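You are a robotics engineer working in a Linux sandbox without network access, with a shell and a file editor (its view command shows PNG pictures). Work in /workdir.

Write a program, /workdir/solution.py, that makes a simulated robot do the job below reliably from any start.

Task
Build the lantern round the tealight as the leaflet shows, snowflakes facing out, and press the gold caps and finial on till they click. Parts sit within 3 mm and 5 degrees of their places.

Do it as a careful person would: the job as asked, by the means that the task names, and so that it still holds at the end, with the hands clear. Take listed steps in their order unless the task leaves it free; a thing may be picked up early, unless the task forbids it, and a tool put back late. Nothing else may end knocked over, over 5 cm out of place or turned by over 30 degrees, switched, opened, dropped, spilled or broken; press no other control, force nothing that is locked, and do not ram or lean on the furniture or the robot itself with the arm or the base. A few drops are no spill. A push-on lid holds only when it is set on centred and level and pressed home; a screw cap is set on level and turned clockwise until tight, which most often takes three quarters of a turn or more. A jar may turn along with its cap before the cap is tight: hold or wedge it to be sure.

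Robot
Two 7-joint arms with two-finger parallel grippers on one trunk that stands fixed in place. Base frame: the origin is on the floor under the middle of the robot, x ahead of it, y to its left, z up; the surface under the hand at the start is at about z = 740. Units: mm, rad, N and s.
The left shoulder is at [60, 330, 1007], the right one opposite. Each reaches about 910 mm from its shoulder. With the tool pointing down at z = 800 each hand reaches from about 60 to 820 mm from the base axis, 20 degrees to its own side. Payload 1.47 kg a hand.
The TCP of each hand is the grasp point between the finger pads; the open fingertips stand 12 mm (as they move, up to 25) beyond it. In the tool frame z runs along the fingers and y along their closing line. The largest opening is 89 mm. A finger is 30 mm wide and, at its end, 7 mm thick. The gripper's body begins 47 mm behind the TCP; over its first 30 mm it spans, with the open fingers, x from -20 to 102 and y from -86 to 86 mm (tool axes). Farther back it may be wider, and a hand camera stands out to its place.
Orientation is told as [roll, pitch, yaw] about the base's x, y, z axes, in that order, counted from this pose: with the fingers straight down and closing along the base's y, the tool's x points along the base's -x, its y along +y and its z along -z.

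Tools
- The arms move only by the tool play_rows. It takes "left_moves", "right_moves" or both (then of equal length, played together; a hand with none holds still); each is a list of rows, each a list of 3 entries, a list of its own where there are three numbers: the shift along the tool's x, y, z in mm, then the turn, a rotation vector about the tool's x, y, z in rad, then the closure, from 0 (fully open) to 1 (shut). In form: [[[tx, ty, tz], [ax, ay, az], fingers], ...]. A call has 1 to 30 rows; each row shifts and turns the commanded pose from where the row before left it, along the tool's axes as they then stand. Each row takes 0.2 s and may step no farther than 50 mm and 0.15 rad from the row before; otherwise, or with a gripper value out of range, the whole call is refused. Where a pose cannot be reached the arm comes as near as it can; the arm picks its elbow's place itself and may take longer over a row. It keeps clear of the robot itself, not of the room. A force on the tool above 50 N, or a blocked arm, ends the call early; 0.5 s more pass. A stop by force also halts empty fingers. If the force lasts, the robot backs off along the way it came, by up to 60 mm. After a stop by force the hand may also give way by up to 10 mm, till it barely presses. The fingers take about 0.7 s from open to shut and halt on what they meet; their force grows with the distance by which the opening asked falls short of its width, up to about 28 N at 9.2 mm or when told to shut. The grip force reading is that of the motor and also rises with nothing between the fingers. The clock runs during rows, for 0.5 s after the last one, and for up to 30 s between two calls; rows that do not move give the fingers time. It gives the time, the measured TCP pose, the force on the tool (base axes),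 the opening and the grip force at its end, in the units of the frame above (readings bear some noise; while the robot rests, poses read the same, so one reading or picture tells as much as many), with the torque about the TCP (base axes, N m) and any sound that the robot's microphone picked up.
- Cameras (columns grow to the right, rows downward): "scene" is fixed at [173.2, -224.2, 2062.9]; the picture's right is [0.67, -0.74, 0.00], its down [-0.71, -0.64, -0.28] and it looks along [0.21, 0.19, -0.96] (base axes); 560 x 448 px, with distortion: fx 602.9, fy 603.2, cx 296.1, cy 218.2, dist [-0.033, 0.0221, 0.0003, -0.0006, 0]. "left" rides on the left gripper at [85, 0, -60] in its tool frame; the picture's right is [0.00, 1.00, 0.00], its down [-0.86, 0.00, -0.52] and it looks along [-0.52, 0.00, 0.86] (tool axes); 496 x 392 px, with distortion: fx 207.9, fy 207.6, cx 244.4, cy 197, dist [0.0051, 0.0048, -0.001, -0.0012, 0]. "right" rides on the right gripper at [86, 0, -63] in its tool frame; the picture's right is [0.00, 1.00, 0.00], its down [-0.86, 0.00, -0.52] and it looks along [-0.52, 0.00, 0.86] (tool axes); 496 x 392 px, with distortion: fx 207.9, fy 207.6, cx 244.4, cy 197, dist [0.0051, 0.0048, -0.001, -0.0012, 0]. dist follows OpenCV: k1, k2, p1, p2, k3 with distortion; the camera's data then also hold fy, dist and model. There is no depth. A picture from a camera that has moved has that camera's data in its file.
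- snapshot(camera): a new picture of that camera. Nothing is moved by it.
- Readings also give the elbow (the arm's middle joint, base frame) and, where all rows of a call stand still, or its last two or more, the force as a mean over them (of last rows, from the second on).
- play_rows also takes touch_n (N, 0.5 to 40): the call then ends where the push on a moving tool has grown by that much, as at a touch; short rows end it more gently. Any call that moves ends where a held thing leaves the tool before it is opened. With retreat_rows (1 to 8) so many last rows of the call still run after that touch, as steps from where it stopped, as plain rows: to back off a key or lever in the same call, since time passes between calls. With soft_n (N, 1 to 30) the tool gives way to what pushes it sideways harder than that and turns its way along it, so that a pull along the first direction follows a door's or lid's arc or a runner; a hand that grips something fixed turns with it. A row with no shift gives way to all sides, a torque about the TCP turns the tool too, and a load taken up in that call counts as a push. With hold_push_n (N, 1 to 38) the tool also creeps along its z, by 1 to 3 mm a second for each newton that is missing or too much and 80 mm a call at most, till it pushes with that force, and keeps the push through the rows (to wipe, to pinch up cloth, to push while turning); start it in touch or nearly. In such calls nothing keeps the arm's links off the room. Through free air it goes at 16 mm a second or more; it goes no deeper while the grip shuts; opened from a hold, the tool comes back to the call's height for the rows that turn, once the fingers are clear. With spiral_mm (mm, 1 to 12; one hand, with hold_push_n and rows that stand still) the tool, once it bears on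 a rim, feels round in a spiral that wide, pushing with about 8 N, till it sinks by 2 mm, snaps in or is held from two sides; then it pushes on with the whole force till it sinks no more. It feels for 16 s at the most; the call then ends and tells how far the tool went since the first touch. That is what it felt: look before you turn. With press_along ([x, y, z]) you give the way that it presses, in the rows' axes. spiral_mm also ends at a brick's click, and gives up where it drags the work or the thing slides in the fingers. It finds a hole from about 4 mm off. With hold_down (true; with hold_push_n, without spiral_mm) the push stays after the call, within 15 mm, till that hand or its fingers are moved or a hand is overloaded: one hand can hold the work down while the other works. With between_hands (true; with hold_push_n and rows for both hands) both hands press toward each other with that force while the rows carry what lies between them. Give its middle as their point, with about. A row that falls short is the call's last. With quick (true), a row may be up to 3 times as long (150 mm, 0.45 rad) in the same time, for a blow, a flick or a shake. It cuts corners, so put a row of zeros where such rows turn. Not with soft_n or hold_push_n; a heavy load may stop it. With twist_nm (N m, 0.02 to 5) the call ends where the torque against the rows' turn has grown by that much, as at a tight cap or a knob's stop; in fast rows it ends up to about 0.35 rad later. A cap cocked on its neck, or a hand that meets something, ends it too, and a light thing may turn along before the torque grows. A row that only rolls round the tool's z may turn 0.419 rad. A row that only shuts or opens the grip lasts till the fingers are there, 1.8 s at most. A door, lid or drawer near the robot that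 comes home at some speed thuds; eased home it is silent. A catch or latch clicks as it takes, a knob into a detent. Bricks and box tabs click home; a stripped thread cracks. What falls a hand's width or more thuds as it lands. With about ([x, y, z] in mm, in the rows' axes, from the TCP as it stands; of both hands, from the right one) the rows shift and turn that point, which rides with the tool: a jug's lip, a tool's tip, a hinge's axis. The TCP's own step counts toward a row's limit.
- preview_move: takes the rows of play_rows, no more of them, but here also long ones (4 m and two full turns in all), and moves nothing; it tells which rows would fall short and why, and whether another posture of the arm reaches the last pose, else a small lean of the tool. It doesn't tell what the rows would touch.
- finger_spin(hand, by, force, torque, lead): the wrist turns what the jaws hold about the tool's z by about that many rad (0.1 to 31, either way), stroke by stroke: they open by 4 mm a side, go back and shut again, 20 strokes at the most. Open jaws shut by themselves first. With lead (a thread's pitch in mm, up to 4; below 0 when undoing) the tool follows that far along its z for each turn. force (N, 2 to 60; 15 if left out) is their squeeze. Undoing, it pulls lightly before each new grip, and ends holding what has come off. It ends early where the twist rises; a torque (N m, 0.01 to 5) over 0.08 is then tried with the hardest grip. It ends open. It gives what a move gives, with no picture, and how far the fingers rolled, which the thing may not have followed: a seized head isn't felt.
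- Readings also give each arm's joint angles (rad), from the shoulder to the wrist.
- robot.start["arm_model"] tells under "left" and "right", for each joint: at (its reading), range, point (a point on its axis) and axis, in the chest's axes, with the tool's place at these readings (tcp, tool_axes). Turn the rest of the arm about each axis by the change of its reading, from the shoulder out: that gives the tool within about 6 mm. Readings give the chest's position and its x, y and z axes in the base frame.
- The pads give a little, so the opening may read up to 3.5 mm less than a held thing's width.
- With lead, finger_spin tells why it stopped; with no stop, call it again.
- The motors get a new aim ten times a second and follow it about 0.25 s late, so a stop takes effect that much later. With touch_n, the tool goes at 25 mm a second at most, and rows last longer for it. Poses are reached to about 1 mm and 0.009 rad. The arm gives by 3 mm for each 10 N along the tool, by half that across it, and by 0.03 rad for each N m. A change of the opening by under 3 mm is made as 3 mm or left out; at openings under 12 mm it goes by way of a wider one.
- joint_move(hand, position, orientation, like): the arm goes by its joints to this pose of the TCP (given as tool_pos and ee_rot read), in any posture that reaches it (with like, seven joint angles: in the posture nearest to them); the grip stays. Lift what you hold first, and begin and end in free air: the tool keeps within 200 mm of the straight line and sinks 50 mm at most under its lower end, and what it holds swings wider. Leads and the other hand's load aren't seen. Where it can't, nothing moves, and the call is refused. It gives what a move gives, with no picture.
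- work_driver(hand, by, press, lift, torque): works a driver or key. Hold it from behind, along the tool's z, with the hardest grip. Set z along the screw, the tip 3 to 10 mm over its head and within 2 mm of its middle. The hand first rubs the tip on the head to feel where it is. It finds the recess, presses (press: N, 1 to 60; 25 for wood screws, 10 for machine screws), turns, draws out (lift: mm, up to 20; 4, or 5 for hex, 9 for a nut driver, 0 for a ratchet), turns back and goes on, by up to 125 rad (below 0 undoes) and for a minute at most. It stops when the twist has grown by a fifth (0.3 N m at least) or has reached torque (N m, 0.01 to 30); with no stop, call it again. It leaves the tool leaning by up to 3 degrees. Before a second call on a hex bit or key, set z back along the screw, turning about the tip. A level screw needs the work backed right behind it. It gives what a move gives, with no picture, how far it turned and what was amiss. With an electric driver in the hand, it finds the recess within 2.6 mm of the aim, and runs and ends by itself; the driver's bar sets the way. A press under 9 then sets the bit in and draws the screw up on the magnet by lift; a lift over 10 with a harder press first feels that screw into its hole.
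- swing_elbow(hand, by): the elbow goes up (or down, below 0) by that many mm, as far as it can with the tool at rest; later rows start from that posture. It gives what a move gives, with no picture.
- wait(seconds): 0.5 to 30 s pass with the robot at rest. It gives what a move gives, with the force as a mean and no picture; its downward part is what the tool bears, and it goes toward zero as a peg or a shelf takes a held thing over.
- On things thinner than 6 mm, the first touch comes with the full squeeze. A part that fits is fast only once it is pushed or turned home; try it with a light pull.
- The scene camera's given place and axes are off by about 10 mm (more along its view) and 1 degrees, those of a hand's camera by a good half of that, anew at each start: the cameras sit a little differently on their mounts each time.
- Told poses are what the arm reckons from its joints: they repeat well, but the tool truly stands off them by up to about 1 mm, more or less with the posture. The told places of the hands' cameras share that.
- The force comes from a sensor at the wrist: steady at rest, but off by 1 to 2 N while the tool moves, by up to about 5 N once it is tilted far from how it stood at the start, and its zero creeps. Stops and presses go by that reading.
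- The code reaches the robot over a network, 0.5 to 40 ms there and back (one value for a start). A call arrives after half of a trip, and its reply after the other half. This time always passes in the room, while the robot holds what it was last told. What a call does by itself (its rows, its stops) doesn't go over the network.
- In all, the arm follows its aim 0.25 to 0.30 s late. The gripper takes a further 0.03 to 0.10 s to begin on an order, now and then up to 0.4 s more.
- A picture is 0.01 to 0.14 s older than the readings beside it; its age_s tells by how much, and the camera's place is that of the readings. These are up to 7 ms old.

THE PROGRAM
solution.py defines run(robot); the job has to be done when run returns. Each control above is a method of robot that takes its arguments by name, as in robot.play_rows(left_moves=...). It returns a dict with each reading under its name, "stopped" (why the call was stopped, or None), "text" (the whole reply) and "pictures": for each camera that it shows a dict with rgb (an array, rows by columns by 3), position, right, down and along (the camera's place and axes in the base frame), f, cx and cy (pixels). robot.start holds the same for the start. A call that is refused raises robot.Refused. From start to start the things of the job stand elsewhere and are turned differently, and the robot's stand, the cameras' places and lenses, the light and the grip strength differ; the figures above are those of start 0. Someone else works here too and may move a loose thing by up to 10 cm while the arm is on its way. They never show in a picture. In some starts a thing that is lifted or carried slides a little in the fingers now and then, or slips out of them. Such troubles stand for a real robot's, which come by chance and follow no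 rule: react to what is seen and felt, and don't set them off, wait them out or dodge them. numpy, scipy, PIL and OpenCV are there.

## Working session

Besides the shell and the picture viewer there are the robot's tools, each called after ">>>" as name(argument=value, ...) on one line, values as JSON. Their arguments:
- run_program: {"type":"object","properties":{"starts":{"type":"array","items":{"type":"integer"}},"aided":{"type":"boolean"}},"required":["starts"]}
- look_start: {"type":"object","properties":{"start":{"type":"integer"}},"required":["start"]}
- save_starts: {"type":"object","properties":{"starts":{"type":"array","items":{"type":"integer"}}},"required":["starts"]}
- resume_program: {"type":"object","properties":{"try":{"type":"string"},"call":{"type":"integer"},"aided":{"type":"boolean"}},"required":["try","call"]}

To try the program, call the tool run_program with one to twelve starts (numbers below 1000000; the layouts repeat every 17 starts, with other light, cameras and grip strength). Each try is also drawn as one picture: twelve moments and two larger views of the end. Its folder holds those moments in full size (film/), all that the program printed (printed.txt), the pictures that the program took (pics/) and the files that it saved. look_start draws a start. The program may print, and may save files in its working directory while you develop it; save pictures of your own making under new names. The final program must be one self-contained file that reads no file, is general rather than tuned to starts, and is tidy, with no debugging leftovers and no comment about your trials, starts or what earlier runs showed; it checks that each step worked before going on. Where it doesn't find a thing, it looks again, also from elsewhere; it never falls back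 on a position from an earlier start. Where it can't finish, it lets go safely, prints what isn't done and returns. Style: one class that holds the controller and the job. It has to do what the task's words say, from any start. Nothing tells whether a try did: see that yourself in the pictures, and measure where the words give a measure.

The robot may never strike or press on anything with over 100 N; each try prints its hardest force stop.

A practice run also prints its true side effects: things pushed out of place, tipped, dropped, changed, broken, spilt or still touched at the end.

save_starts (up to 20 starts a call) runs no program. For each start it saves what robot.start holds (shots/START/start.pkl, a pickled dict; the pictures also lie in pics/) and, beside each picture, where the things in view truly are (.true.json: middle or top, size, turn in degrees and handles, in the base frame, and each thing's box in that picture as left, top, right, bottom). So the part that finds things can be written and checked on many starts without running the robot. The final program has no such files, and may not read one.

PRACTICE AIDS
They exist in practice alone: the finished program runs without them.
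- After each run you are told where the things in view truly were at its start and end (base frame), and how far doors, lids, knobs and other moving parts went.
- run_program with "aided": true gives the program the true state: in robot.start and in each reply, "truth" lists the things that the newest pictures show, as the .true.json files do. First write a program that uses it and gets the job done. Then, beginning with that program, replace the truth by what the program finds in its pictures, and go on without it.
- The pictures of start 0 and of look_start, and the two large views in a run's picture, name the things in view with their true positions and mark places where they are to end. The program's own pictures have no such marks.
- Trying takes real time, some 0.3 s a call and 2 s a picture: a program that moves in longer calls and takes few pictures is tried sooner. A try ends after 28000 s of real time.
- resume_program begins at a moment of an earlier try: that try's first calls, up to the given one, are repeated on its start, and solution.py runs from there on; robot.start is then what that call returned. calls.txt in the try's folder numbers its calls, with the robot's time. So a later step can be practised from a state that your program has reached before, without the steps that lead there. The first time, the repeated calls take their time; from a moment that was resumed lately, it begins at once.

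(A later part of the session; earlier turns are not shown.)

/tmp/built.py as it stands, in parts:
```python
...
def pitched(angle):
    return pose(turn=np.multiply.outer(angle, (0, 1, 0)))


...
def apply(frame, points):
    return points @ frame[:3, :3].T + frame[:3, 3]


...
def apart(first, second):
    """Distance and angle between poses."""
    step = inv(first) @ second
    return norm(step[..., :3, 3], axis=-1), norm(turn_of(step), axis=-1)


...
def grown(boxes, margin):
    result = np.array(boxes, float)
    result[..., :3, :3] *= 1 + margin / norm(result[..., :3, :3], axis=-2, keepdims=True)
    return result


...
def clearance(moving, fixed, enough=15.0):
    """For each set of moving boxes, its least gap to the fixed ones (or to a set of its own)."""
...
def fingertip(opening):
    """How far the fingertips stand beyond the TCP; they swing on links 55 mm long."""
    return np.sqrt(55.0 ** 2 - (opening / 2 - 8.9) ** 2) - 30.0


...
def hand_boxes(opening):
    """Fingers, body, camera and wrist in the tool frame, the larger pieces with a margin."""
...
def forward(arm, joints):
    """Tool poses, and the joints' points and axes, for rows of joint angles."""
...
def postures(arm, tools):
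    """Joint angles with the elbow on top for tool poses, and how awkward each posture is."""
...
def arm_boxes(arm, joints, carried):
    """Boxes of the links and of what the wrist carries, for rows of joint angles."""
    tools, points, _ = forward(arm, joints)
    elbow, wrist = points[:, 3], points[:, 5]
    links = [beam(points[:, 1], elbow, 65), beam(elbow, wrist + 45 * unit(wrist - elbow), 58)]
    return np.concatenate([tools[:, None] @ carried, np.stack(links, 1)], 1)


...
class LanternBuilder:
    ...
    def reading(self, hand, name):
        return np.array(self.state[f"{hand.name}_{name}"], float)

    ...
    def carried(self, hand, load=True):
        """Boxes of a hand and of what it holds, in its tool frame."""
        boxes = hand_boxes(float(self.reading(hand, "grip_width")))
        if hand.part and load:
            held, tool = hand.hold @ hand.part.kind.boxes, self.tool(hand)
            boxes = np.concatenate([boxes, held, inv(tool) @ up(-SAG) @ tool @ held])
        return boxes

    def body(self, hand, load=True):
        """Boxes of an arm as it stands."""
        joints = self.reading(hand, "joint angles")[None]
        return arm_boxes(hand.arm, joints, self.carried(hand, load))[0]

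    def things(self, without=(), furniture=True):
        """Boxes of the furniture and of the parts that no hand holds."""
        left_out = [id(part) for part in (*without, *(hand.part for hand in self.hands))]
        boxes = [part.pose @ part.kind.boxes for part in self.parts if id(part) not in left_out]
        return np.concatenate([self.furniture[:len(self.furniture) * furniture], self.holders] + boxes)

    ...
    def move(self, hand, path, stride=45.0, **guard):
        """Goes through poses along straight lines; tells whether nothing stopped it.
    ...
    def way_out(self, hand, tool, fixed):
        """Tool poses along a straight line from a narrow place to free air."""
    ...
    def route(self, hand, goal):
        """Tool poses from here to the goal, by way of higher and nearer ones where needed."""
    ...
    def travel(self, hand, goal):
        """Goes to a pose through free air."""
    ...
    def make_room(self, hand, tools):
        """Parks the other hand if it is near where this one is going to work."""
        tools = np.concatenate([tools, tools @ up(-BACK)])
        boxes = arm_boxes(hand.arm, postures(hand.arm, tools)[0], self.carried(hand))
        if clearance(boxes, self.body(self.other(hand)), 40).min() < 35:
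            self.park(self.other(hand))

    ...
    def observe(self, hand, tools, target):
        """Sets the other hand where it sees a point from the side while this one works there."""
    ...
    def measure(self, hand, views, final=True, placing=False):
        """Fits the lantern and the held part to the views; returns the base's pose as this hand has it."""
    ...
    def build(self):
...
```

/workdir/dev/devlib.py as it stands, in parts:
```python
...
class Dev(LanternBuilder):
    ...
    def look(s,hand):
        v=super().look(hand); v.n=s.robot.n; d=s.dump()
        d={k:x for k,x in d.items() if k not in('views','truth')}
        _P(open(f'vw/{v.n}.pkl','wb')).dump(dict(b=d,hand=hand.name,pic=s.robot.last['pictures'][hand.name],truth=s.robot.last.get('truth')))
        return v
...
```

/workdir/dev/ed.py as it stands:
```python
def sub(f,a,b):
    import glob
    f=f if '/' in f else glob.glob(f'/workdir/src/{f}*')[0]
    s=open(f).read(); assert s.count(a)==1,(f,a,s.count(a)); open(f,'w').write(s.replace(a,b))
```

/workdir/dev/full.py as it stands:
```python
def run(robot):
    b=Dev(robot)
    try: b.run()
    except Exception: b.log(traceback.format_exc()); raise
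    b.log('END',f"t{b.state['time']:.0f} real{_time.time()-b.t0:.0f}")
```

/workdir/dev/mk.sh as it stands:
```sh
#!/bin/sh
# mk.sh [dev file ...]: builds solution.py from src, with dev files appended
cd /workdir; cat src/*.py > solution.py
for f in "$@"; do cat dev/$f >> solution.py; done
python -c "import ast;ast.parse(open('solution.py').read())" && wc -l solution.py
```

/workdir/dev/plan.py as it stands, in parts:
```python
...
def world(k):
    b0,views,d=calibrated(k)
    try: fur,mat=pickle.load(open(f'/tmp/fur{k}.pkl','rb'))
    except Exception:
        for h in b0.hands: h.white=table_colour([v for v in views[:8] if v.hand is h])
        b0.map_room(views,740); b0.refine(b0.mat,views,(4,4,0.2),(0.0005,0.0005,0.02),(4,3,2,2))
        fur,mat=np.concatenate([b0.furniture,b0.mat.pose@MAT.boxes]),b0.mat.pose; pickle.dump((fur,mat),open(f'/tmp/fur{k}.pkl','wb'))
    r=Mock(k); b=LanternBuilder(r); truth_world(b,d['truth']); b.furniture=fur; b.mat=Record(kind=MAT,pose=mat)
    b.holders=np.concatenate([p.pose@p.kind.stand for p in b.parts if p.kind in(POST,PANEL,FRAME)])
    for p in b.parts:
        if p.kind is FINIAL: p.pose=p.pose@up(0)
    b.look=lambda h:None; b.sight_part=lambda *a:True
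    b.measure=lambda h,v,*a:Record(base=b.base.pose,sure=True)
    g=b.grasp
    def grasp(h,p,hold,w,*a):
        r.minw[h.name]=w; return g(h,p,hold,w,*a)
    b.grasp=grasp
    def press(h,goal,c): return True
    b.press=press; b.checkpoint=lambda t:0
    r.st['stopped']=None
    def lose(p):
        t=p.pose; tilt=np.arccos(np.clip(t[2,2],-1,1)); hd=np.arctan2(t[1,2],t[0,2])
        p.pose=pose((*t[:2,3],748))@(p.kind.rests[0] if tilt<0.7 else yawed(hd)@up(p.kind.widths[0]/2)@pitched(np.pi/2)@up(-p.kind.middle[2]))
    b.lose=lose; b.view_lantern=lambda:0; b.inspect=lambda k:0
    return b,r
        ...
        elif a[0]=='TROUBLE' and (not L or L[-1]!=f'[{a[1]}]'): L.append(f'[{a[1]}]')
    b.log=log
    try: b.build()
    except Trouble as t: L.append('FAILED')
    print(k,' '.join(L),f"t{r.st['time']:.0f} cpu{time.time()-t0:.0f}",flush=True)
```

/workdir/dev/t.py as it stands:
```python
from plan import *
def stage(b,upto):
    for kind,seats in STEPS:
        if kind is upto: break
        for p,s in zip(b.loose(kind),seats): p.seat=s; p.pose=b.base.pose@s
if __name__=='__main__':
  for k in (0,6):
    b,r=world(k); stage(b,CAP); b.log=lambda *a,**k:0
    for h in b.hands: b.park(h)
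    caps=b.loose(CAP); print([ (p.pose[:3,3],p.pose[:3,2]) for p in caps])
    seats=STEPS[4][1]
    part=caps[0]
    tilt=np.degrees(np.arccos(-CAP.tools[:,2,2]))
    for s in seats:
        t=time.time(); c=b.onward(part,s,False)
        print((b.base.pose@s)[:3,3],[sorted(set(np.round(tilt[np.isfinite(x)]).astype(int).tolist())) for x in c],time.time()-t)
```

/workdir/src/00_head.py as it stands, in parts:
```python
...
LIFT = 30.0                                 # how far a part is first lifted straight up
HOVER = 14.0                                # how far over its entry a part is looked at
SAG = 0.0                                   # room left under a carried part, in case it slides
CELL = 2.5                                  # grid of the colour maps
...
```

```bash
cd /workdir/dev; cat > /tmp/e.py <<'E'
from ed import sub
sub('85',"[0] < min(depth, 8) and","[0] < np.clip(depth, 0.1, 8) and")
E
PYTHONPATH=. python /tmp/e.py; cat > d1.py <<'E'
from t import *
import traceback
for k in (0,):
    b,r=world(k); b.log=lambda *a,**k:print(*a) if a[0]!='choice' or a[1]=='finial' else 0
    adv=b.advance
    def advance(kind,seat):
        try: adv(kind,seat)
        except Trouble:
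            traceback.print_exc(); print([(h.name,h.aim,h.part and h.part.kind.name) for h in b.hands]); raise SystemExit
    b.advance=advance
    b.build()
E
python d1.py 2>&1 | tail -40; cat ../src/10_geometry.py
```

```text
width 18.0
entered [ 0. -0. -7.] [0. 0. 0.]
seated -3.0 [0. 0. 0.] [ 0. -0.]
width 18.0
entered [ 0. -0. -7.] [0. 0. 0.]
seated -3.0 [0. 0. 0.] [ 0. -0.]
width 18.0
entered [-0. -0. -7.] [0. 0. 0.]
seated -3.0 [0. 0. 0.] [-0. -0.]
width 2.0
entered [ 0. -0. -7.] [0. 0. 0.]
seated -3.0 [0. 0. 0.] [ 0. -0.]
width 2.0
entered [ 0.  0. -7.] [0. 0. 0.]
seated -3.0 [0. 0. 0.] [0. 0.]
width 2.0
entered [ 0. -0. -7.] [0. 0. 0.]
seated -3.0 [0. 0. 0.] [ 0. -0.]
width 2.0
entered [ 0. -0. -7.] [0. 0. 0.]
seated -3.0 [0. 0. 0.] [ 0. -0.]
width 26.0
entered [ 0.  0. -7.] [0. 0. 0.]
seated -3.0 [0. 0. 0.] [0. 0.]
width 16.0
entered [-0. -0. -7.] [0. 0. 0.]
width 16.0
entered [ 0.  0. -7.] [0. 0. 0.]
width 15.0
entered [-0. -0. -7.] [0. 0. 0.]
width 16.0
set down [ 430.3 -179.9  756. ] [ 0.9 -0.5  0. ] -3.0000000000001137
width 16.0
entered [ 0. -0. -7.] [0. 0. 0.]
width 22.0
entered [ 0. -0. -6.] [0. 0. 0.]
seated -3.0 [0. 0. 0.] [ 0. -0.]
choice finial right 8.744475029171099 [ 440.  -311.6  758. ] z [-0.1 -0.1 -1. ] 
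width 20.0
entered [ 0. -0. -7.] [0. 0. 0.]

# ---------------------------------------------------------------- geometry

def pose(place=(0, 0, 0), turn=(0, 0, 0)):
    """Poses from places and rotation vectors."""
    place, turn = np.broadcast_arrays(np.asarray(place, float), np.asarray(turn, float))
    result = np.tile(EYE, place.shape[:-1] + (1, 1))
    turns = Rotation.from_rotvec(turn.reshape(-1, 3).copy()).as_matrix()
    result[..., :3, :3] = turns.reshape(place.shape + (3,))
    result[..., :3, 3] = place
    return result


def up(height):
    return pose(np.multiply.outer(height, (0, 0, 1)))


def yawed(angle):
    return pose(turn=np.multiply.outer(angle, (0, 0, 1)))


def pitched(angle):
    return pose(turn=np.multiply.outer(angle, (0, 1, 0)))


def round_about(count):
    """That many even turns about z."""
    return yawed(np.arange(count) * 2 * np.pi / count)


def turn_of(frame):
    """The rotation vectors of poses."""
    turns = Rotation.from_matrix(frame[..., :3, :3].reshape(-1, 3, 3))
    return turns.as_rotvec().reshape(frame.shape[:-2] + (3,))


def apply(frame, points):
    return points @ frame[:3, :3].T + frame[:3, 3]


def unit(vectors):
    return vectors / np.maximum(norm(vectors, axis=-1, keepdims=True), 1e-9)


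def apart(first, second):
    """Distance and angle between poses."""
    step = inv(first) @ second
    return norm(step[..., :3, 3], axis=-1), norm(turn_of(step), axis=-1)


def between(first, second, count):
    """Poses in that many even steps from the first (left out) to the second."""
    step = inv(first) @ second
    shares = np.arange(1, count + 1)[:, None] / count
    return first @ pose(shares * step[:3, 3], shares * turn_of(step))


def box(x, y, z, margin=0.0):
    """A box from its span along each axis; a lone number is half a span about zero."""
    spans = np.array([(-s, s) if np.isscalar(s) else sorted(s) for s in (x, y, z)], float)
    result = np.diag([*((spans[:, 1] - spans[:, 0]) / 2 + margin), 1.0])
    result[:3, 3] = spans.mean(1)
    return result


def grown(boxes, margin):
    result = np.array(boxes, float)
    result[..., :3, :3] *= 1 + margin / norm(result[..., :3, :3], axis=-2, keepdims=True)
    return result


def beam(start, end, half):
    """Boxes of square section between points."""
    along = (end - start) / 2
    side = unit(np.cross(along, (0.31, 0.93, 0.2)))
    result = np.tile(EYE, along.shape[:-1] + (1, 1))
    columns = half * side, half * unit(np.cross(along, side)), along, start + along
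    result[..., :3, :] = np.stack(columns, -1)
    return result


def box_gaps(first, second, enough):
    """Gaps between pairs of boxes along their best separating axes, exact up to what is enough."""
    edges = np.concatenate([first[:, :3, :3], second[:, :3, :3]], 2)
    span = np.concatenate([edges, (first - second)[:, :3, 3:]], 2)

    def widest(axes, pairs):
        lengths = np.sqrt((axes * axes) @ np.ones(3))
        return ((abs(axes @ span[pairs]) @ (-1, -1, -1, -1, -1, -1, 1.0) - 1e-6) / (lengths + 1e-9)).max(1)

    edges = edges.swapaxes(1, 2)
    gaps = widest(edges, slice(None))
    near = np.flatnonzero(gaps < enough)
    crossed = np.cross(edges[near, :3, None], edges[near, None, 3:]).reshape(-1, 9, 3)
    gaps[near] = np.maximum(gaps[near], widest(crossed, near))
    return gaps


def clearance(moving, fixed, enough=15.0):
    """For each set of moving boxes, its least gap to the fixed ones (or to a set of its own)."""
    result = np.full(len(moving), float(enough))
    fixed = np.broadcast_to(fixed, (len(moving),) + fixed.shape[-3:])
    for at in range(0, len(moving), 200):
        a, b = moving[at:at + 200], fixed[at:at + 200]
        close = True
        for axis in range(3):
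            reach_a, reach_b = (abs(boxes[..., axis, :3]).sum(-1) for boxes in (a, b))
            close &= (abs(a[:, :, None, axis, 3] - b[:, None, :, axis, 3])
                      < reach_a[:, :, None] + reach_b[:, None] + enough)
        n, i, j = np.nonzero(close)
        np.minimum.at(result, at + n, box_gaps(a[n, i], b[n, j], enough))
    return result


def lowest(boxes):
    """The height of the lowest corner in each set of boxes."""
    return (boxes[..., 2, 3] - abs(boxes[..., 2, :3]).sum(-1)).min(-1)


def within(points, boxes):
    """Which points lie in any of the boxes."""
    return np.any([(abs(apply(inv(block), points)) < 1).all(-1) for block in boxes], 0)


def box_planes(boxes):
    """The outward face planes of boxes."""
    rows = inv(boxes)[:, :3]
    planes = np.concatenate([rows, -rows], 1) - (0, 0, 0, 1)
    return planes / norm(planes[..., :3], axis=-1, keepdims=True)


def blocked(points, eye, solids):
    """Which points lie in or behind any convex solid (given by its planes), seen from the eye."""
    near = solids[..., :3] @ points.T + solids[..., 3:] + 0.15
    far = (solids[..., :3] @ eye + solids[..., 3])[..., None] + 0.15
    crossing = near / np.where(abs(near - far) < 1e-9, 1e-9, near - far)
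    enter = np.where(near > 0, np.where(far > 0, 2, crossing), 0).max(1)
    leave = np.where((near <= 0) & (far > 0), crossing, 1).min(1)
    return (enter < leave).any(0)
```

```bash
cd /workdir/dev; cat > d1.py <<'E'
from t import *
import traceback
for k in (0,):
    b,r=world(k); b.log=lambda *a,**k:print(*a) if a[0]=='choice' and a[1]=='finial' else 0
    adv=b.advance; b.pull_base=lambda:0
    def advance(kind,seat):
        try: adv(kind,seat)
        except Trouble:
            traceback.print_exc(); print([(h.name,h.aim,b.reading(h,'joint angles'),h.part and h.part.kind.name) for h in b.hands]); 
            h=b.hands[0]; print(clearance(b.body(h)[None],b.things(),40), clearance(b.body(h)[None],b.body(b.hands[1]),40))
            raise SystemExit
    b.advance=advance
    b.build()
E
python d1.py 2>&1 | tail -40
```

```text
Traceback (most recent call last):
  File "/workdir/dev/d1.py", line 7, in advance
    try: adv(kind,seat)
         ~~~^^^^^^^^^^^
  File "/tmp/built.py", line 1748, in advance
    self.place(hand, seats[best])
    ~~~~~~~~~~^^^^^^^^^^^^^^^^^^^
  File "/tmp/built.py", line 1713, in place
    self.make_room(hand, tools)
    ~~~~~~~~~~~~~~^^^^^^^^^^^^^
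  File "/tmp/built.py", line 954, in make_room
    self.park(self.other(hand))
    ~~~~~~~~~^^^^^^^^^^^^^^^^^^
  File "/tmp/built.py", line 946, in park
    self.move(hand, self.route(hand, hand.rest))
                    ~~~~~~~~~~^^^^^^^^^^^^^^^^^
  File "/tmp/built.py", line 904, in route
    raise Trouble(f"no clear way for the {hand.name} arm")
Trouble: no clear way for the left arm
[('left', array([[  -0. ,    0.7,    0.7,  464.9],
       [  -0. ,   -0.7,    0.7, -115.1],
       [   1. ,    0. ,    0. ,  893. ],
       [   0. ,    0. ,    0. ,    1. ]]), array([ 1.3,  1.1,  0. ,  1.1, -1.3,  1.9,  2.3]), None), ('right', array([[   1.,   -0.,    0.,  605.],
       [  -0.,   -1.,    0., -310.],
       [   0.,   -0.,   -1.,  835.],
       [   0.,    0.,    0.,    1.]]), array([0. , 0.4, 0. , 1.9, 0. , 0.8, 0. ]), 'roof')]
[12.8] [40.]
```

```bash
cd /workdir/dev; cat > d1.py <<'E'
from t import *
import traceback
for k in (0,):
    b,r=world(k); b.log=lambda *a,**k:print(*a) if a[0]=='choice' and a[1]=='finial' else 0
    adv=b.advance; b.pull_base=lambda:0
    def advance(kind,seat):
        try: adv(kind,seat)
        except Trouble:
            h=b.hands[0]; leg=b.leg
            def leg2(hand,a,c,fixed):
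                res=leg(hand,a,c,fixed)
                J=np.linspace(a,c,30); B=arm_boxes(hand.arm,J,b.carried(hand)); g=clearance(B,fixed)
                i=g.argmin(); w=[clearance(B[i:i+1,j:j+1],fixed)[0] for j in range(B.shape[1])]; f=[clearance(B[i:i+1],fixed[j:j+1])[0] for j in range(len(fixed))]
                print(forward(hand.arm,np.array([a,c]))[0][:,:3,3].ravel(),res is not None,i,g.min().round(1),np.argmin(w),len(w),np.argmin(f),len(f))
                return res
            b.leg=leg2
            try: b.route(h,h.rest)
            except Trouble: pass
            raise SystemExit
    b.advance=advance
    b.build()
E
python d1.py 2>&1 | head -40
```

```text
[ 464.9 -115.2  892.9  290.   440.  1090. ] False 5 -9.7 17 20 73 74
[ 464.9 -115.2  927.9  290.   440.  1090. ] False 5 -24.0 17 20 73 74
[ 380.  350. 1100.  290.  440. 1090.] True 0 15.0 0 20 0 74
[ 464.9 -115.2  892.9  380.   350.  1100. ] False 7 -14.7 17 20 73 74
[ 290.  440. 1125.  290.  440. 1090.] True 0 15.0 0 20 0 74
[ 464.9 -115.2  892.9  290.   440.  1125. ] False 5 -15.3 17 20 73 74
[ 267.4  429.2 1130.   290.   440.  1090. ] True 0 15.0 0 20 0 74
[ 464.9 -115.2  892.9  267.4  429.2 1130. ] False 5 -20.4 17 20 73 74
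[ 290.  440. 1160.  290.  440. 1090.] True 0 15.0 0 20 0 74
[ 464.9 -115.2  892.9  290.   440.  1160. ] False 5 -20.6 17 20 73 74
[ 290.  440. 1160.  290.  440. 1090.] True 0 15.0 0 20 0 74
[ 464.9 -115.2  892.9  290.   440.  1160. ] False 5 -20.6 17 20 73 74
[ 464.9 -115.2  927.9  380.   350.  1100. ] False 6 -30.5 17 20 73 74
[ 464.9 -115.2  927.9  290.   440.  1125. ] False 5 -25.3 17 20 73 74
[ 253.9  422.8 1180.   290.   440.  1090. ] True 0 15.0 0 20 0 74
[ 464.9 -115.2  892.9  253.9  422.8 1180. ] False 5 -30.0 17 20 73 74
[ 380.  100. 1100.  290.  440. 1090.] True 0 15.0 0 20 0 74
[ 464.9 -115.2  892.9  380.   100.  1100. ] False 10 -43.5 17 20 73 74
[ 380.1  350.  1100.   290.   440.  1090. ] True 0 15.0 0 20 0 74
[ 464.9 -115.2  892.9  380.1  350.  1100. ] False 6 -22.9 17 20 73 74
[ 464.9 -115.2  927.9  267.4  429.2 1130. ] False 5 -23.6 17 20 73 74
[ 290.  440. 1220.  290.  440. 1090.] True 0 15.0 0 20 0 74
[ 464.9 -115.2  892.9  290.   440.  1220. ] False 5 -29.5 17 20 73 74
[ 464.9 -115.2  927.9  290.   440.  1160. ] False 5 -26.8 17 20 73 74
[ 464.9 -115.2  927.9  290.   440.  1160. ] False 5 -26.8 17 20 73 74
[ 290.  440. 1240.  290.  440. 1090.] True 0 15.0 0 20 0 74
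[ 464.9 -115.2  892.9  290.   440.  1240. ] False 5 -32.4 17 20 73 74
[ 464.9 -115.2  927.9  253.9  422.8 1180. ] False 5 -25.1 17 20 73 74
[ 464.9 -115.2  927.9  380.   100.  1100. ] False 9 -46.1 17 20 73 74
[ 380.   350.1 1100.   290.   440.  1090. ] True 0 15.0 0 20 0 74
[ 464.9 -115.2  892.9  380.   350.1 1100. ] False 7 -18.7 17 20 73 74
[ 464.9 -115.2  927.9  380.1  350.  1100. ] False 6 -27.0 17 20 73 74
[ 380.1   99.9 1100.   290.   440.  1090. ] True 0 15.0 0 20 0 74
[ 464.9 -115.2  892.9  380.1   99.9 1100. ] False 9 -43.2 17 20 73 74
[ 464.9 -115.2  927.9  290.   440.  1220. ] False 5 -29.8 17 20 73 74
[ 380.  100. 1100.  290.  440. 1090.] True 0 15.0 0 20 0 74
[ 464.9 -115.2  892.9  380.   100.  1100. ] False 10 -38.7 17 20 73 74
[ 226.8  409.8 1260.   290.   440.  1090. ] True 0 15.0 0 20 0 74
[ 464.9 -115.2  892.9  226.8  409.8 1260. ] False 5 -33.1 17 20 73 74
[ 464.9 -115.2  927.9  290.   440.  1240. ] False 5 -31.0 17 20 73 74
```

```bash
cd /workdir/dev; sed -i 's/^SAG = 0.0  /SAG = 10.0 /; s/^HOVER = 14.0 /HOVER = 18.0 /' ../src/00_head.py; cat > /tmp/e.py <<'E'
from ed import sub
sub('60','''        """Takes an empty hand out of the way; tells whether it had to move."""
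        if hand.part or apart(hand.aim, hand.rest)[0] < 10:
            return False
        self.move(hand, self.route(hand, hand.rest))
        return True
''','''        """Takes an empty hand out of the way, after the other if that hems it in; tells whether it had to move."""
        if hand.part or apart(hand.aim, hand.rest)[0] < 10:
            return False
        try:
            path = self.route(hand, hand.rest)
        except Trouble:
            other = self.other(hand)
            self.move(other, self.route(other, other.rest))
            path = self.route(hand, hand.rest)
        self.move(hand, path)
        return True
''')
E
PYTHONPATH=. python /tmp/e.py; (timeout 560 python plan.py 0 1 8 2 3 4 5 6 7 > /tmp/a.txt 2>&1 &  timeout 560 python plan.py 9 11 10 12 13 14 15 16 > /tmp/b.txt 2>&1; wait); cat /tmp/a.txt /tmp/b.txt
```

```text
0 teaL2 posL0 posL0 posL1 posL1 panL0 panL1 panL0 panL1 croR2 capR4 capL4 capR6 capL36* setdown capL9 rooR1 finR9 t512 cpu28
1 teaR2 posR1 posR0 posR0 posR0 panR2 [no clear way for the right arm] FAILED t165 cpu4
8 teaL6 posL0 posR1 posR0 posR0 panR1 panL1 panL1 [no clear way for the left arm] FAILED t252 cpu6
2 teaL6 posL1 posR1 posR0 posR0 panR1 panR1 panL1 panL1 croR2 capR3 capR4 capR4 capR11 rooR1 finR35* setdown finR8 t483 cpu27
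3 teaL1 posL0 posR1 posR0 posR0 panR1 panR1 panR0 panL1 croR2 capL3 capL3 capL4 capR4 rooR0 finR34* setdown finR7 t499 cpu32
4 teaL3 posR1 posR0 posR0 posR0 panR1 panR1 panL2 panL1 croR2 capR2 capR3 capR4 capR5 rooR0 finR10 t460 cpu23
5 teaL2 posL0 posR1 posR0 posR0 panR1 panL1 panL0 panL1 croR4 capL3 capL3 capR4 capR4 rooR0 finR9 t469 cpu26
6 teaL2 posL1 posR1 posR0 posR0 panR1 panL1 panL1 panL1 croR2 capR2 capR3 capR3 capR35* setdown capL8 rooR1 finL8 t487 cpu28
7 teaR3 posR1 posR1 posR0 posR0 panL4 panR1 panL2 panL1 croR2 capR3 capR3 capR3 capR4 rooR0 finL8 t467 cpu25
9 teaR7 posR1 posR1 posR0 posR1 panR9* [a pose is out of the right arm's reach] FAILED t166 cpu8
11 teaR2 posR1 posR1 posR0 posR1 panL5 [a pose is out of the left arm's reach] FAILED t173 cpu3
10 teaL2 posL0 posL1 posL0 posL0 panL1 [no clear way for the left arm] FAILED t164 cpu4
12 teaL2 posL0 posR1 posR0 posL1 panL1 panL1 panL1 panL1 croR2 capL3 capR3 capR3 capR3 rooR0 finR9 t466 cpu27
13 teaR3 posR1 posR0 posR0 posR0 panR1 [no clear way for the right arm] FAILED t150 cpu3
14 teaL11* setdown teaL1 posL0 posL0 posR1 posR0 panR1 panR1 panL1 panL1 croL2 capL2 capL2 capL3 capL4 rooR1 finL38* setdown finL8 t510 cpu33
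15 teaL2 posL1 posR1 posR0 posR0 panR1 panR1 panL1 panL1 croR2 capL3 capR3 capR3 capR13* rooR1 finR8 t473 cpu25
16 teaR2 posL1 posL1 posL0 posL0 panL1 panL1 panL1 panL1 croR2 capL4 capR4 capR3 capR4 rooR1 finR8 t469 cpu23
```

```bash
cd /workdir/dev; cat > /tmp/e.py <<'E'
from ed import sub
sub('60','''        boxes = hand_boxes(float(self.reading(hand, "grip_width")))
        if hand.part and load:
            held, tool = hand.hold @ hand.part.kind.boxes, self.tool(hand)
            boxes = np.concatenate([boxes, held, inv(tool) @ up(-SAG) @ tool @ held])
        return boxes
''','''        boxes = hand_boxes(float(self.reading(hand, "grip_width")))
        return np.concatenate([boxes, hand.hold @ hand.part.kind.boxes]) if hand.part and load else boxes
''')
sub('60','''    def leg(self, hand, first, second, fixed):
        """Tool poses along a straight line in joint space, if that keeps clear of things."""
        carried = self.carried(hand)
''','''    def leg(self, hand, first, second, carried, fixed):
        """Tool poses along a straight line in joint space, if that keeps clear of things."""
''')
sub('60','''    def way_out(self, hand, tool, fixed):
        """Tool poses along a straight line from a narrow place to free air."""
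        steps, ways = np.arange(0, 150, 12), []
        for line in (up(steps) @ tool, tool @ up(-steps)):
            gaps = clearance(line[:, None] @ self.carried(hand), fixed)
            line = line[:(gaps > 13).argmax() + 1]
            if (gaps[len(line) - 1] > 13 and gaps[:len(line)].min() > min(gaps[0] - 1, 3)
                    and np.isfinite(postures(hand.arm, line[-1:])[1][0])):
                ways.append(list(line))
        return min(ways, key=len, default=[tool])

    def route(self, hand, goal):
        """Tool poses from here to the goal, by way of higher and nearer ones where needed."""
        fixed = np.concatenate([self.things(), grown(self.body(self.other(hand)), 10)])
        shoulder = hand.arm.points[0]
        leaving, arriving = self.way_out(hand, hand.aim, fixed), self.way_out(hand, goal, fixed)[::-1]
        stops = [leaving[-1], arriving[0]]
''','''    def way_out(self, hand, tool, carried, fixed):
        """Tool poses along a straight line from a narrow place toward free air."""
        steps, ways = np.arange(0, 150, 6), []
        for line in (up(steps) @ tool, tool @ up(-steps)):
            gaps = clearance(line[:, None] @ carried, fixed, 13)
            passable = np.isfinite(postures(hand.arm, line)[1]) & (gaps > min(gaps[0] - 1, 3))
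            last = np.where(np.cumprod(passable), gaps.round(), -np.inf).argmax()
            ways.append((-gaps[last].round(), last, list(line[last % 4:last + 1:4]) * (last > 0)))
        return [tool] + min(ways, key=lambda way: way[:2])[2]

    def route(self, hand, goal):
        """Tool poses from here to the goal, with as much room as can be had for a part to slide in the fingers."""
        carried = self.carried(hand)
        for sag in (12, 6) if hand.part else ():
            with suppress(Trouble):
                lower = inv(goal) @ up(-sag) @ goal @ hand.hold @ hand.part.kind.boxes
                return self.find_way(hand, goal, np.concatenate([carried, lower]))
        return self.find_way(hand, goal, carried)

    def find_way(self, hand, goal, carried):
        """Tool poses from here to the goal, by way of higher and nearer ones where needed."""
        fixed = np.concatenate([self.things(), grown(self.body(self.other(hand)), 10)])
        shoulder = hand.arm.points[0]
        leaving, arriving = (self.way_out(hand, end, carried, fixed) for end in (hand.aim, goal))
        stops = [leaving[-1], arriving[-1]]
''')
sub('60','gaps = clearance(arm_boxes(hand.arm, joints, self.carried(hand)), fixed)','gaps = clearance(arm_boxes(hand.arm, joints, carried), fixed)')
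sub('60','self.leg(hand, joints[pair[0]], joints[at], fixed)','self.leg(hand, joints[pair[0]], joints[at], carried, fixed)')
sub('60','path[:-1] + arriving','path[:-1] + arriving[::-1]')
sub('00','SAG = 10.0                                  # room left under a carried part, in case it slides\n','')
sub('80','[(closed, lift, 0) for lift in np.arange(0, rise + 1, 15)]','[(closed, lift, 0) for lift in np.linspace(0, rise, int(rise / 15) + 2)]')
sub('80','(rise // 15 * 15, 0)','(rise, 0)')
E
PYTHONPATH=. python /tmp/e.py; cat > /tmp/e.py <<'E'
from ed import sub
sub('/workdir/dev/plan.py',"    b.log=log\n","""    b.log=log
    fw=b.find_way
    def find_way(h,g,c):
        try: return fw(h,g,c)
        except Trouble: L.append('~'); raise
    b.find_way=find_way
""")
E
PYTHONPATH=. python /tmp/e.py; (timeout 560 python plan.py 1 8 13 16 > /tmp/a.txt 2>&1 &  timeout 560 python plan.py 9 11 10  > /tmp/b.txt 2>&1; wait); cat /tmp/a.txt /tmp/b.txt
```

```text
Traceback (most recent call last):
  File "/workdir/dev/plan.py", line 45, in <module>
    try: b.build()
         ~~~~~~~^^
  File "/tmp/built.py", line 1827, in build
    self.pull_base()
    ~~~~~~~~~~~~~~^^
  File "/tmp/built.py", line 1800, in pull_base
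    if self.grasp(hand, base, hold, BASE.widths[grasp]):
       ~~~~~~~~~~^^^^^^^^^^^^^^^^^^^^^^^^^^^^^^^^^^^^^^
  File "/workdir/dev/plan.py", line 22, in grasp
    r.minw[h.name]=w; return g(h,p,hold,w,*a)
                             ~^^^^^^^^^^^^^^^
  File "/tmp/built.py", line 1469, in grasp
    self.travel(hand, part.pose @ inv(hold) @ up(-BACK))
    ~~~~~~~~~~~^^^^^^^^^^^^^^^^^^^^^^^^^^^^^^^^^^^^^^^^^
  File "/tmp/built.py", line 925, in travel
    path = self.route(hand, goal)
  File "/tmp/built.py", line 878, in route
    return self.find_way(hand, goal, carried)
           ~~~~~~~~~~~~~^^^^^^^^^^^^^^^^^^^^^
  File "/workdir/dev/plan.py", line 42, in find_way
    try: return fw(h,g,c)
                ~~^^^^^^^
  File "/tmp/built.py", line 884, in find_way
    leaving, arriving = (self.way_out(hand, end, carried, fixed) for end in (hand.aim, goal))
    ^^^^^^^^^^^^^^^^^
  File "/tmp/built.py", line 884, in <genexpr>
    leaving, arriving = (self.way_out(hand, end, carried, fixed) for end in (hand.aim, goal))
                         ~~~~~~~~~~~~^^^^^^^^^^^^^^^^^^^^^^^^^^^
  File "/tmp/built.py", line 868, in way_out
    ways.append((-gaps[last].round(), last, list(line[last % 4:last + 1:4]) * (last > 0)))
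                                            ~~~~~~~~~~~~~~~~~~~~~~~~~~~~~~~~^~~~~~~~~~~~
TypeError: can't multiply sequence by non-int of type 'numpy.bool'
Traceback (most recent call last):
  File "/workdir/dev/plan.py", line 45, in <module>
    try: b.build()
         ~~~~~~~^^
  File "/tmp/built.py", line 1827, in build
    self.pull_base()
    ~~~~~~~~~~~~~~^^
  File "/tmp/built.py", line 1800, in pull_base
    if self.grasp(hand, base, hold, BASE.widths[grasp]):
       ~~~~~~~~~~^^^^^^^^^^^^^^^^^^^^^^^^^^^^^^^^^^^^^^
  File "/workdir/dev/plan.py", line 22, in grasp
    r.minw[h.name]=w; return g(h,p,hold,w,*a)
                             ~^^^^^^^^^^^^^^^
  File "/tmp/built.py", line 1469, in grasp
    self.travel(hand, part.pose @ inv(hold) @ up(-BACK))
    ~~~~~~~~~~~^^^^^^^^^^^^^^^^^^^^^^^^^^^^^^^^^^^^^^^^^
  File "/tmp/built.py", line 925, in travel
    path = self.route(hand, goal)
  File "/tmp/built.py", line 878, in route
    return self.find_way(hand, goal, carried)
           ~~~~~~~~~~~~~^^^^^^^^^^^^^^^^^^^^^
  File "/workdir/dev/plan.py", line 42, in find_way
    try: return fw(h,g,c)
                ~~^^^^^^^
  File "/tmp/built.py", line 884, in find_way
    leaving, arriving = (self.way_out(hand, end, carried, fixed) for end in (hand.aim, goal))
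    ^^^^^^^^^^^^^^^^^
  File "/tmp/built.py", line 884, in <genexpr>
    leaving, arriving = (self.way_out(hand, end, carried, fixed) for end in (hand.aim, goal))
                         ~~~~~~~~~~~~^^^^^^^^^^^^^^^^^^^^^^^^^^^
  File "/tmp/built.py", line 868, in way_out
    ways.append((-gaps[last].round(), last, list(line[last % 4:last + 1:4]) * (last > 0)))
                                            ~~~~~~~~~~~~~~~~~~~~~~~~~~~~~~~~^~~~~~~~~~~~
TypeError: can't multiply sequence by non-int of type 'numpy.bool'
```

```bash
cd /workdir/dev; cat > /tmp/e.py <<'E'
from ed import sub
sub('60','''            ways.append((-gaps[last].round(), last, list(line[last % 4:last + 1:4]) * (last > 0)))
        return [tool] + min(ways, key=lambda way: way[:2])[2]
''','''            ways.append((-gaps[last].round(), last, list(line[:last + 1])))
        return min(ways, key=lambda way: way[:2])[2]
''')
sub('60','np.arange(0, 150, 6), []','np.arange(0, 150, 10), []')
E
PYTHONPATH=. python /tmp/e.py; (timeout 560 python plan.py 1 8 13 16 > /tmp/a.txt 2>&1 &  timeout 560 python plan.py 9 11 10  > /tmp/b.txt 2>&1; wait); cat /tmp/a.txt /tmp/b.txt
```

```text
1 teaR2 posR1 posR1 posR0 posR0 panR2 ~ panR4 panR29* handover handover panL6* croR2 capR3 capR2 capR3 capR3 rooR1 finR37* setdown finR8 t536 cpu47
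8 teaL6 posL0 posR1 posR0 posR0 panR1 panL1 panL1 panL1 croR2 capL3 capR4 capR4 capR8 rooR0 finL35* setdown finL8 t511 cpu25
13 teaR3 posR1 posR0 posR0 posR0 panR1 ~ panL2 panL3 panL1 croR2 capR3 capR3 capR3 capR3 rooR0 finR9 t458 cpu23
16 teaR2 posL1 posL1 posL0 posL0 panL1 panL1 panL1 panL1 croR2 capL4 capR4 capR3 capR4 rooR1 finR8 t472 cpu22
9 teaR7 posR1 posR1 posR0 posR1 panR24* handover handover panL3 panL6 panL7* croR2 capR4 capR3 capR3 capR9* rooR1 finR9 t517 cpu44
11 teaR2 posR1 posR1 posR0 posR1 panR25* handover handover panL2 panL4* panL6* croR2 capR4 capR3 capR3 capL12* rooR1 finR35* setdown finR8 t544 cpu44
10 teaL2 posL0 posL1 posL0 posL0 panL1 panL1 panL0 panL1 croR2 capL3 capL3 capL2 capR3 rooR0 finR10 t483 cpu26
```

```bash
cd /workdir/dev; cat > /tmp/e.py <<'E'
from ed import sub
sub('85','''        self.make_room(giver, [place @ inv(giver.hold)])
        self.travel(giver, place @ inv(giver.hold))
        self.measure(giver, [self.look(giver)])
''','''        tool = place @ inv(giver.hold)
        self.make_room(giver, [tool])
        self.travel(giver, tool)
        self.measure(giver, self.views_of_load(giver, [tool], apply(place, kind.middle), kind is PANEL))
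''')
sub('85','''    def fit_lantern(self''','''    def views_of_load(self, hand, tools, target, watched):
        """Pictures of a held part by its own hand and, if it is to be watched, by the other."""
        watching = watched and self.observe(hand, tools, target)
        return [self.look(each) for each in [hand] + [self.other(hand)] * watching]

    def fit_lantern(self''')
sub('85','''            watching = watched and self.observe(hand, tools, (up(kind.entry + HOVER + 2) @ self.base.pose @ seat)[:3, 3])
            seen = self.measure(hand, [self.look(each) for each in [hand] + [self.other(hand)] * watching], watched, True)
''','''            foot = apply(self.base.pose @ seat, (0, 0, kind.entry + HOVER))
            seen = self.measure(hand, self.views_of_load(hand, tools, foot, watched), watched, True)
''')
sub('85','''        pads = up(fingertip(hand.width) - 8)
''','''        pads = up(fingertip(hand.width) - 8) @ pitched(np.arctan2(-tool[2, 0], -tool[2, 2]))
''')
E
PYTHONPATH=. python /tmp/e.py
cat >> plan.py <<'E'
E
sed -i 's/b.look=lambda h:None;/b.look=lambda h:None;/' plan.py; timeout 200 python plan.py 11; sh mk.sh devlib.py full.py
```

```text
11 teaR2 posR1 posR1 posR0 posR1 panR25* handover handover panL2 panL4* panL6* croR2 capR4 capR3 capR3 capL12* rooR1 finR35* setdown finR8 t554 cpu51
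1941 solution.py
```

>>> run_program(starts=[8,1,9,17])

```text
start 8: the program ran to its end; ended at 1162 s after 625 calls; force stops 1, the hardest at 50 N; side effects: none; picture: runs/023_start8/film.png
truly, at the start (base frame, mm): battery tealight middle [632.0, 70.0, 765.0], turned -64.0 degrees; grooved post middle [455.0, 230.0, 798.0], turned -90.0 degrees; snowflake panel middle [589.0, 205.0, 798.0], turned -90.0 degrees; grooved post middle [455.0, 175.0, 798.0], turned -90.0 degrees; snowflake panel middle [589.0, 90.0, 798.0], turned -90.0 degrees; grooved post middle [455.0, 120.0, 798.0], turned -90.0 degrees; snowflake panel middle [679.0, 205.0, 798.0], turned -90.0 degrees; grooved post middle [455.0, 65.0, 798.0], turned -90.0 degrees; snowflake panel middle [679.0, 90.0, 798.0], turned -90.0 degrees; crown frame middle [654.0, -247.0, 759.0], turned 91.0 degrees; lantern roof middle [655.0, -360.0, 774.0], turned -90.0 degrees; corner cap middle [750.0, -89.0, 748.0], turned -88.0 degrees; corner cap middle [410.0, -98.0, 756.0], turned 127.0 degrees; corner cap middle [751.0, -299.0, 748.0], turned -2.0 degrees; corner cap middle [445.0, -355.0, 756.0], turned -90.0 degrees; pointed finial middle [732.0, -50.0, 758.0], turned 23.0 degrees
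truly, at the end (base frame, mm): grooved post middle [524.0, -116.0, 815.0], turned -95.0 degrees; snowflake panel middle [579.0, -29.0, 815.0], turned 174.0 degrees; grooved post middle [624.0, -33.0, 815.0], turned -94.0 degrees; snowflake panel middle [620.0, -78.0, 815.0], turned 84.0 degrees; grooved post middle [616.0, -124.0, 815.0], turned -96.0 degrees; snowflake panel middle [528.0, -72.0, 815.0], turned -96.0 degrees; grooved post middle [533.0, -25.0, 815.0], turned -95.0 degrees; snowflake panel middle [569.0, -120.0, 815.0], turned -5.0 degrees; crown frame middle [574.0, -75.0, 868.0], turned 175.0 degrees; lantern roof middle [656.0, -359.0, 774.0], turned -90.0 degrees; corner cap middle [436.0, -9.0, 756.0], turned -73.0 degrees; corner cap middle [624.0, -33.0, 879.0], turned 158.0 degrees; corner cap middle [532.0, -24.0, 879.0], turned -65.0 degrees; corner cap middle [615.0, -125.0, 879.0], turned -74.0 degrees; pointed finial middle [731.0, -51.0, 758.0], turned -65.0 degrees
Not finished: the cap does not go home. Not in place: cap, roof, finial.

start 1: the program ran to its end; ended at 1188 s after 600 calls; force stops 0; side effects: none; picture: runs/023_start1/film.png
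truly, at the start (base frame, mm): battery tealight middle [545.0, -97.0, 765.0], turned 72.0 degrees; grooved post middle [555.0, 130.0, 798.0], turned -90.0 degrees; snowflake panel middle [689.0, 105.0, 798.0], turned -90.0 degrees; grooved post middle [555.0, 75.0, 798.0], turned -90.0 degrees; snowflake panel middle [689.0, -10.0, 798.0], turned -90.0 degrees; grooved post middle [555.0, 20.0, 798.0], turned -90.0 degrees; snowflake panel middle [779.0, 105.0, 798.0], turned -90.0 degrees; grooved post middle [555.0, -35.0, 798.0], turned -90.0 degrees; snowflake panel middle [779.0, -10.0, 798.0], turned -90.0 degrees; crown frame middle [755.0, -330.0, 759.0], turned -90.0 degrees; lantern roof middle [755.0, -460.0, 774.0], turned -90.0 degrees; corner cap middle [689.0, -493.0, 756.0], turned 81.0 degrees; corner cap middle [605.0, -477.0, 756.0], turned -43.0 degrees; corner cap middle [550.0, -346.0, 756.0], turned 66.0 degrees; corner cap middle [545.0, -455.0, 756.0], turned -90.0 degrees; pointed finial middle [648.0, -254.0, 758.0], turned 160.0 degrees
truly, at the end (base frame, mm): snowflake panel middle [676.0, -123.0, 815.0], turned 177.0 degrees; grooved post middle [630.0, -120.0, 815.0], turned -95.0 degrees; grooved post middle [717.0, -217.0, 815.0], turned -97.0 degrees; grooved post middle [625.0, -212.0, 815.0], turned -93.0 degrees; snowflake panel middle [672.0, -214.0, 815.0], turned -3.0 degrees; crown frame middle [672.0, -169.0, 868.0], turned -93.0 degrees; lantern roof middle [671.0, -170.0, 891.0], turned -93.0 degrees; corner cap middle [721.0, -125.0, 879.0], turned 102.0 degrees; corner cap middle [717.0, -217.0, 879.0], turned -25.0 degrees; corner cap middle [625.0, -212.0, 879.0], turned 76.0 degrees; corner cap middle [630.0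, -120.0, 879.0], turned -67.0 degrees; pointed finial middle [671.0, -170.0, 925.0], turned 132.0 degrees
The lantern is built.

start 9: the program ran to its end; ended at 1333 s after 659 calls; force stops 0; side effects: none; picture: runs/023_start9/film.png
truly, at the start (base frame, mm): battery tealight middle [649.0, 32.0, 765.0], turned -152.0 degrees; grooved post middle [555.0, 180.0, 798.0], turned -90.0 degrees; snowflake panel middle [689.0, 155.0, 798.0], turned -90.0 degrees; grooved post middle [555.0, 125.0, 798.0], turned -90.0 degrees; snowflake panel middle [689.0, 40.0, 798.0], turned -90.0 degrees; grooved post middle [555.0, 70.0, 798.0], turned -90.0 degrees; snowflake panel middle [779.0, 155.0, 798.0], turned -90.0 degrees; grooved post middle [555.0, 15.0, 798.0], turned -90.0 degrees; snowflake panel middle [779.0, 40.0, 798.0], turned -90.0 degrees; crown frame middle [755.0, -280.0, 759.0], turned -90.0 degrees; lantern roof middle [755.0, -410.0, 774.0], turned -90.0 degrees; corner cap middle [519.0, -301.0, 756.0], turned 90.0 degrees; corner cap middle [509.0, -402.0, 756.0], turned 173.0 degrees; corner cap middle [810.0, -134.0, 756.0], turned 85.0 degrees; corner cap middle [545.0, -405.0, 756.0], turned -90.0 degrees; pointed finial middle [644.0, -264.0, 758.0], turned 54.0 degrees
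truly, at the end (base frame, mm): grooved post middle [627.0, -168.0, 815.0], turned -3.0 degrees; snowflake panel middle [678.0, -79.0, 815.0], turned 177.0 degrees; snowflake panel middle [721.0, -125.0, 815.0], turned 87.0 degrees; grooved post middle [631.0, -76.0, 815.0], turned -95.0 degrees; snowflake panel middle [672.0, -170.0, 815.0], turned -2.0 degrees; grooved post middle [723.0, -80.0, 815.0], turned 179.0 degrees; snowflake panel middle [629.0, -122.0, 815.0], turned -93.0 degrees; crown frame middle [675.0, -123.0, 868.0], turned -93.0 degrees; lantern roof middle [755.0, -410.0, 774.0], turned -90.0 degrees; corner cap middle [724.0, -80.0, 879.0], turned 109.0 degrees; corner cap middle [810.0, -134.0, 756.0], turned 85.0 degrees; corner cap middle [719.0, -172.0, 879.0], turned -70.0 degrees; pointed finial middle [646.0, -266.0, 758.0], turned -34.0 degrees
Not finished: no cap is to be found. Not in place: cap, roof, finial.

start 17: the program ran to its end; ended at 646 s after 319 calls; force stops 0; side effects: none; picture: runs/023_start17/film.png
truly, at the start (base frame, mm): battery tealight middle [392.0, -3.0, 765.0], turned -79.0 degrees; grooved post middle [405.0, 280.0, 798.0], turned -90.0 degrees; snowflake panel middle [539.0, 255.0, 798.0], turned -90.0 degrees; grooved post middle [405.0, 225.0, 798.0], turned -90.0 degrees; snowflake panel middle [539.0, 140.0, 798.0], turned -90.0 degrees; grooved post middle [405.0, 170.0, 798.0], turned -90.0 degrees; snowflake panel middle [629.0, 255.0, 798.0], turned -90.0 degrees; grooved post middle [405.0, 115.0, 798.0], turned -90.0 degrees; snowflake panel middle [629.0, 140.0, 798.0], turned -90.0 degrees; crown frame middle [605.0, -180.0, 759.0], turned -90.0 degrees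; lantern roof middle [605.0, -310.0, 774.0], turned -90.0 degrees; corner cap middle [409.0, -353.0, 756.0], turned 128.0 degrees; corner cap middle [698.0, -123.0, 748.0], turned -25.0 degrees; corner cap middle [341.0, -117.0, 748.0], turned -80.0 degrees; corner cap middle [395.0, -305.0, 756.0], turned -90.0 degrees; pointed finial middle [451.0, -303.0, 758.0], turned 38.0 degrees
truly, at the end (base frame, mm): battery tealight middle [525.0, -22.0, 782.0], turned -22.0 degrees; grooved post middle [476.0, -66.0, 815.0], turned -93.0 degrees; snowflake panel middle [571.0, -25.0, 815.0], turned 86.0 degrees; grooved post middle [482.0, 26.0, 815.0], turned -94.0 degrees; snowflake panel middle [479.0, -20.0, 815.0], turned -93.0 degrees; grooved post middle [568.0, -71.0, 815.0], turned -94.0 degrees; snowflake panel middle [528.0, 23.0, 815.0], turned 177.0 degrees; grooved post middle [573.0, 20.0, 815.0], turned -94.0 degrees; snowflake panel middle [523.0, -68.0, 815.0], turned -3.0 degrees; crown frame middle [605.0, -180.0, 759.0], turned -90.0 degrees; lantern roof middle [605.0, -310.0, 774.0], turned -90.0 degrees; corner cap middle [409.0, -353.0, 756.0], turned 128.0 degrees; corner cap middle [698.0, -123.0, 748.0], turned -25.0 degrees; corner cap middle [341.0, -117.0, 748.0], turned -80.0 degrees; corner cap middle [395.0, -305.0, 756.0], turned -90.0 degrees; pointed finial middle [452.0, -305.0, 758.0], turned -49.0 degrees
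Not finished: a panel does not stay on its seat. Not in place: panel, crown frame, cap, cap, cap, cap, roof, finial.
```

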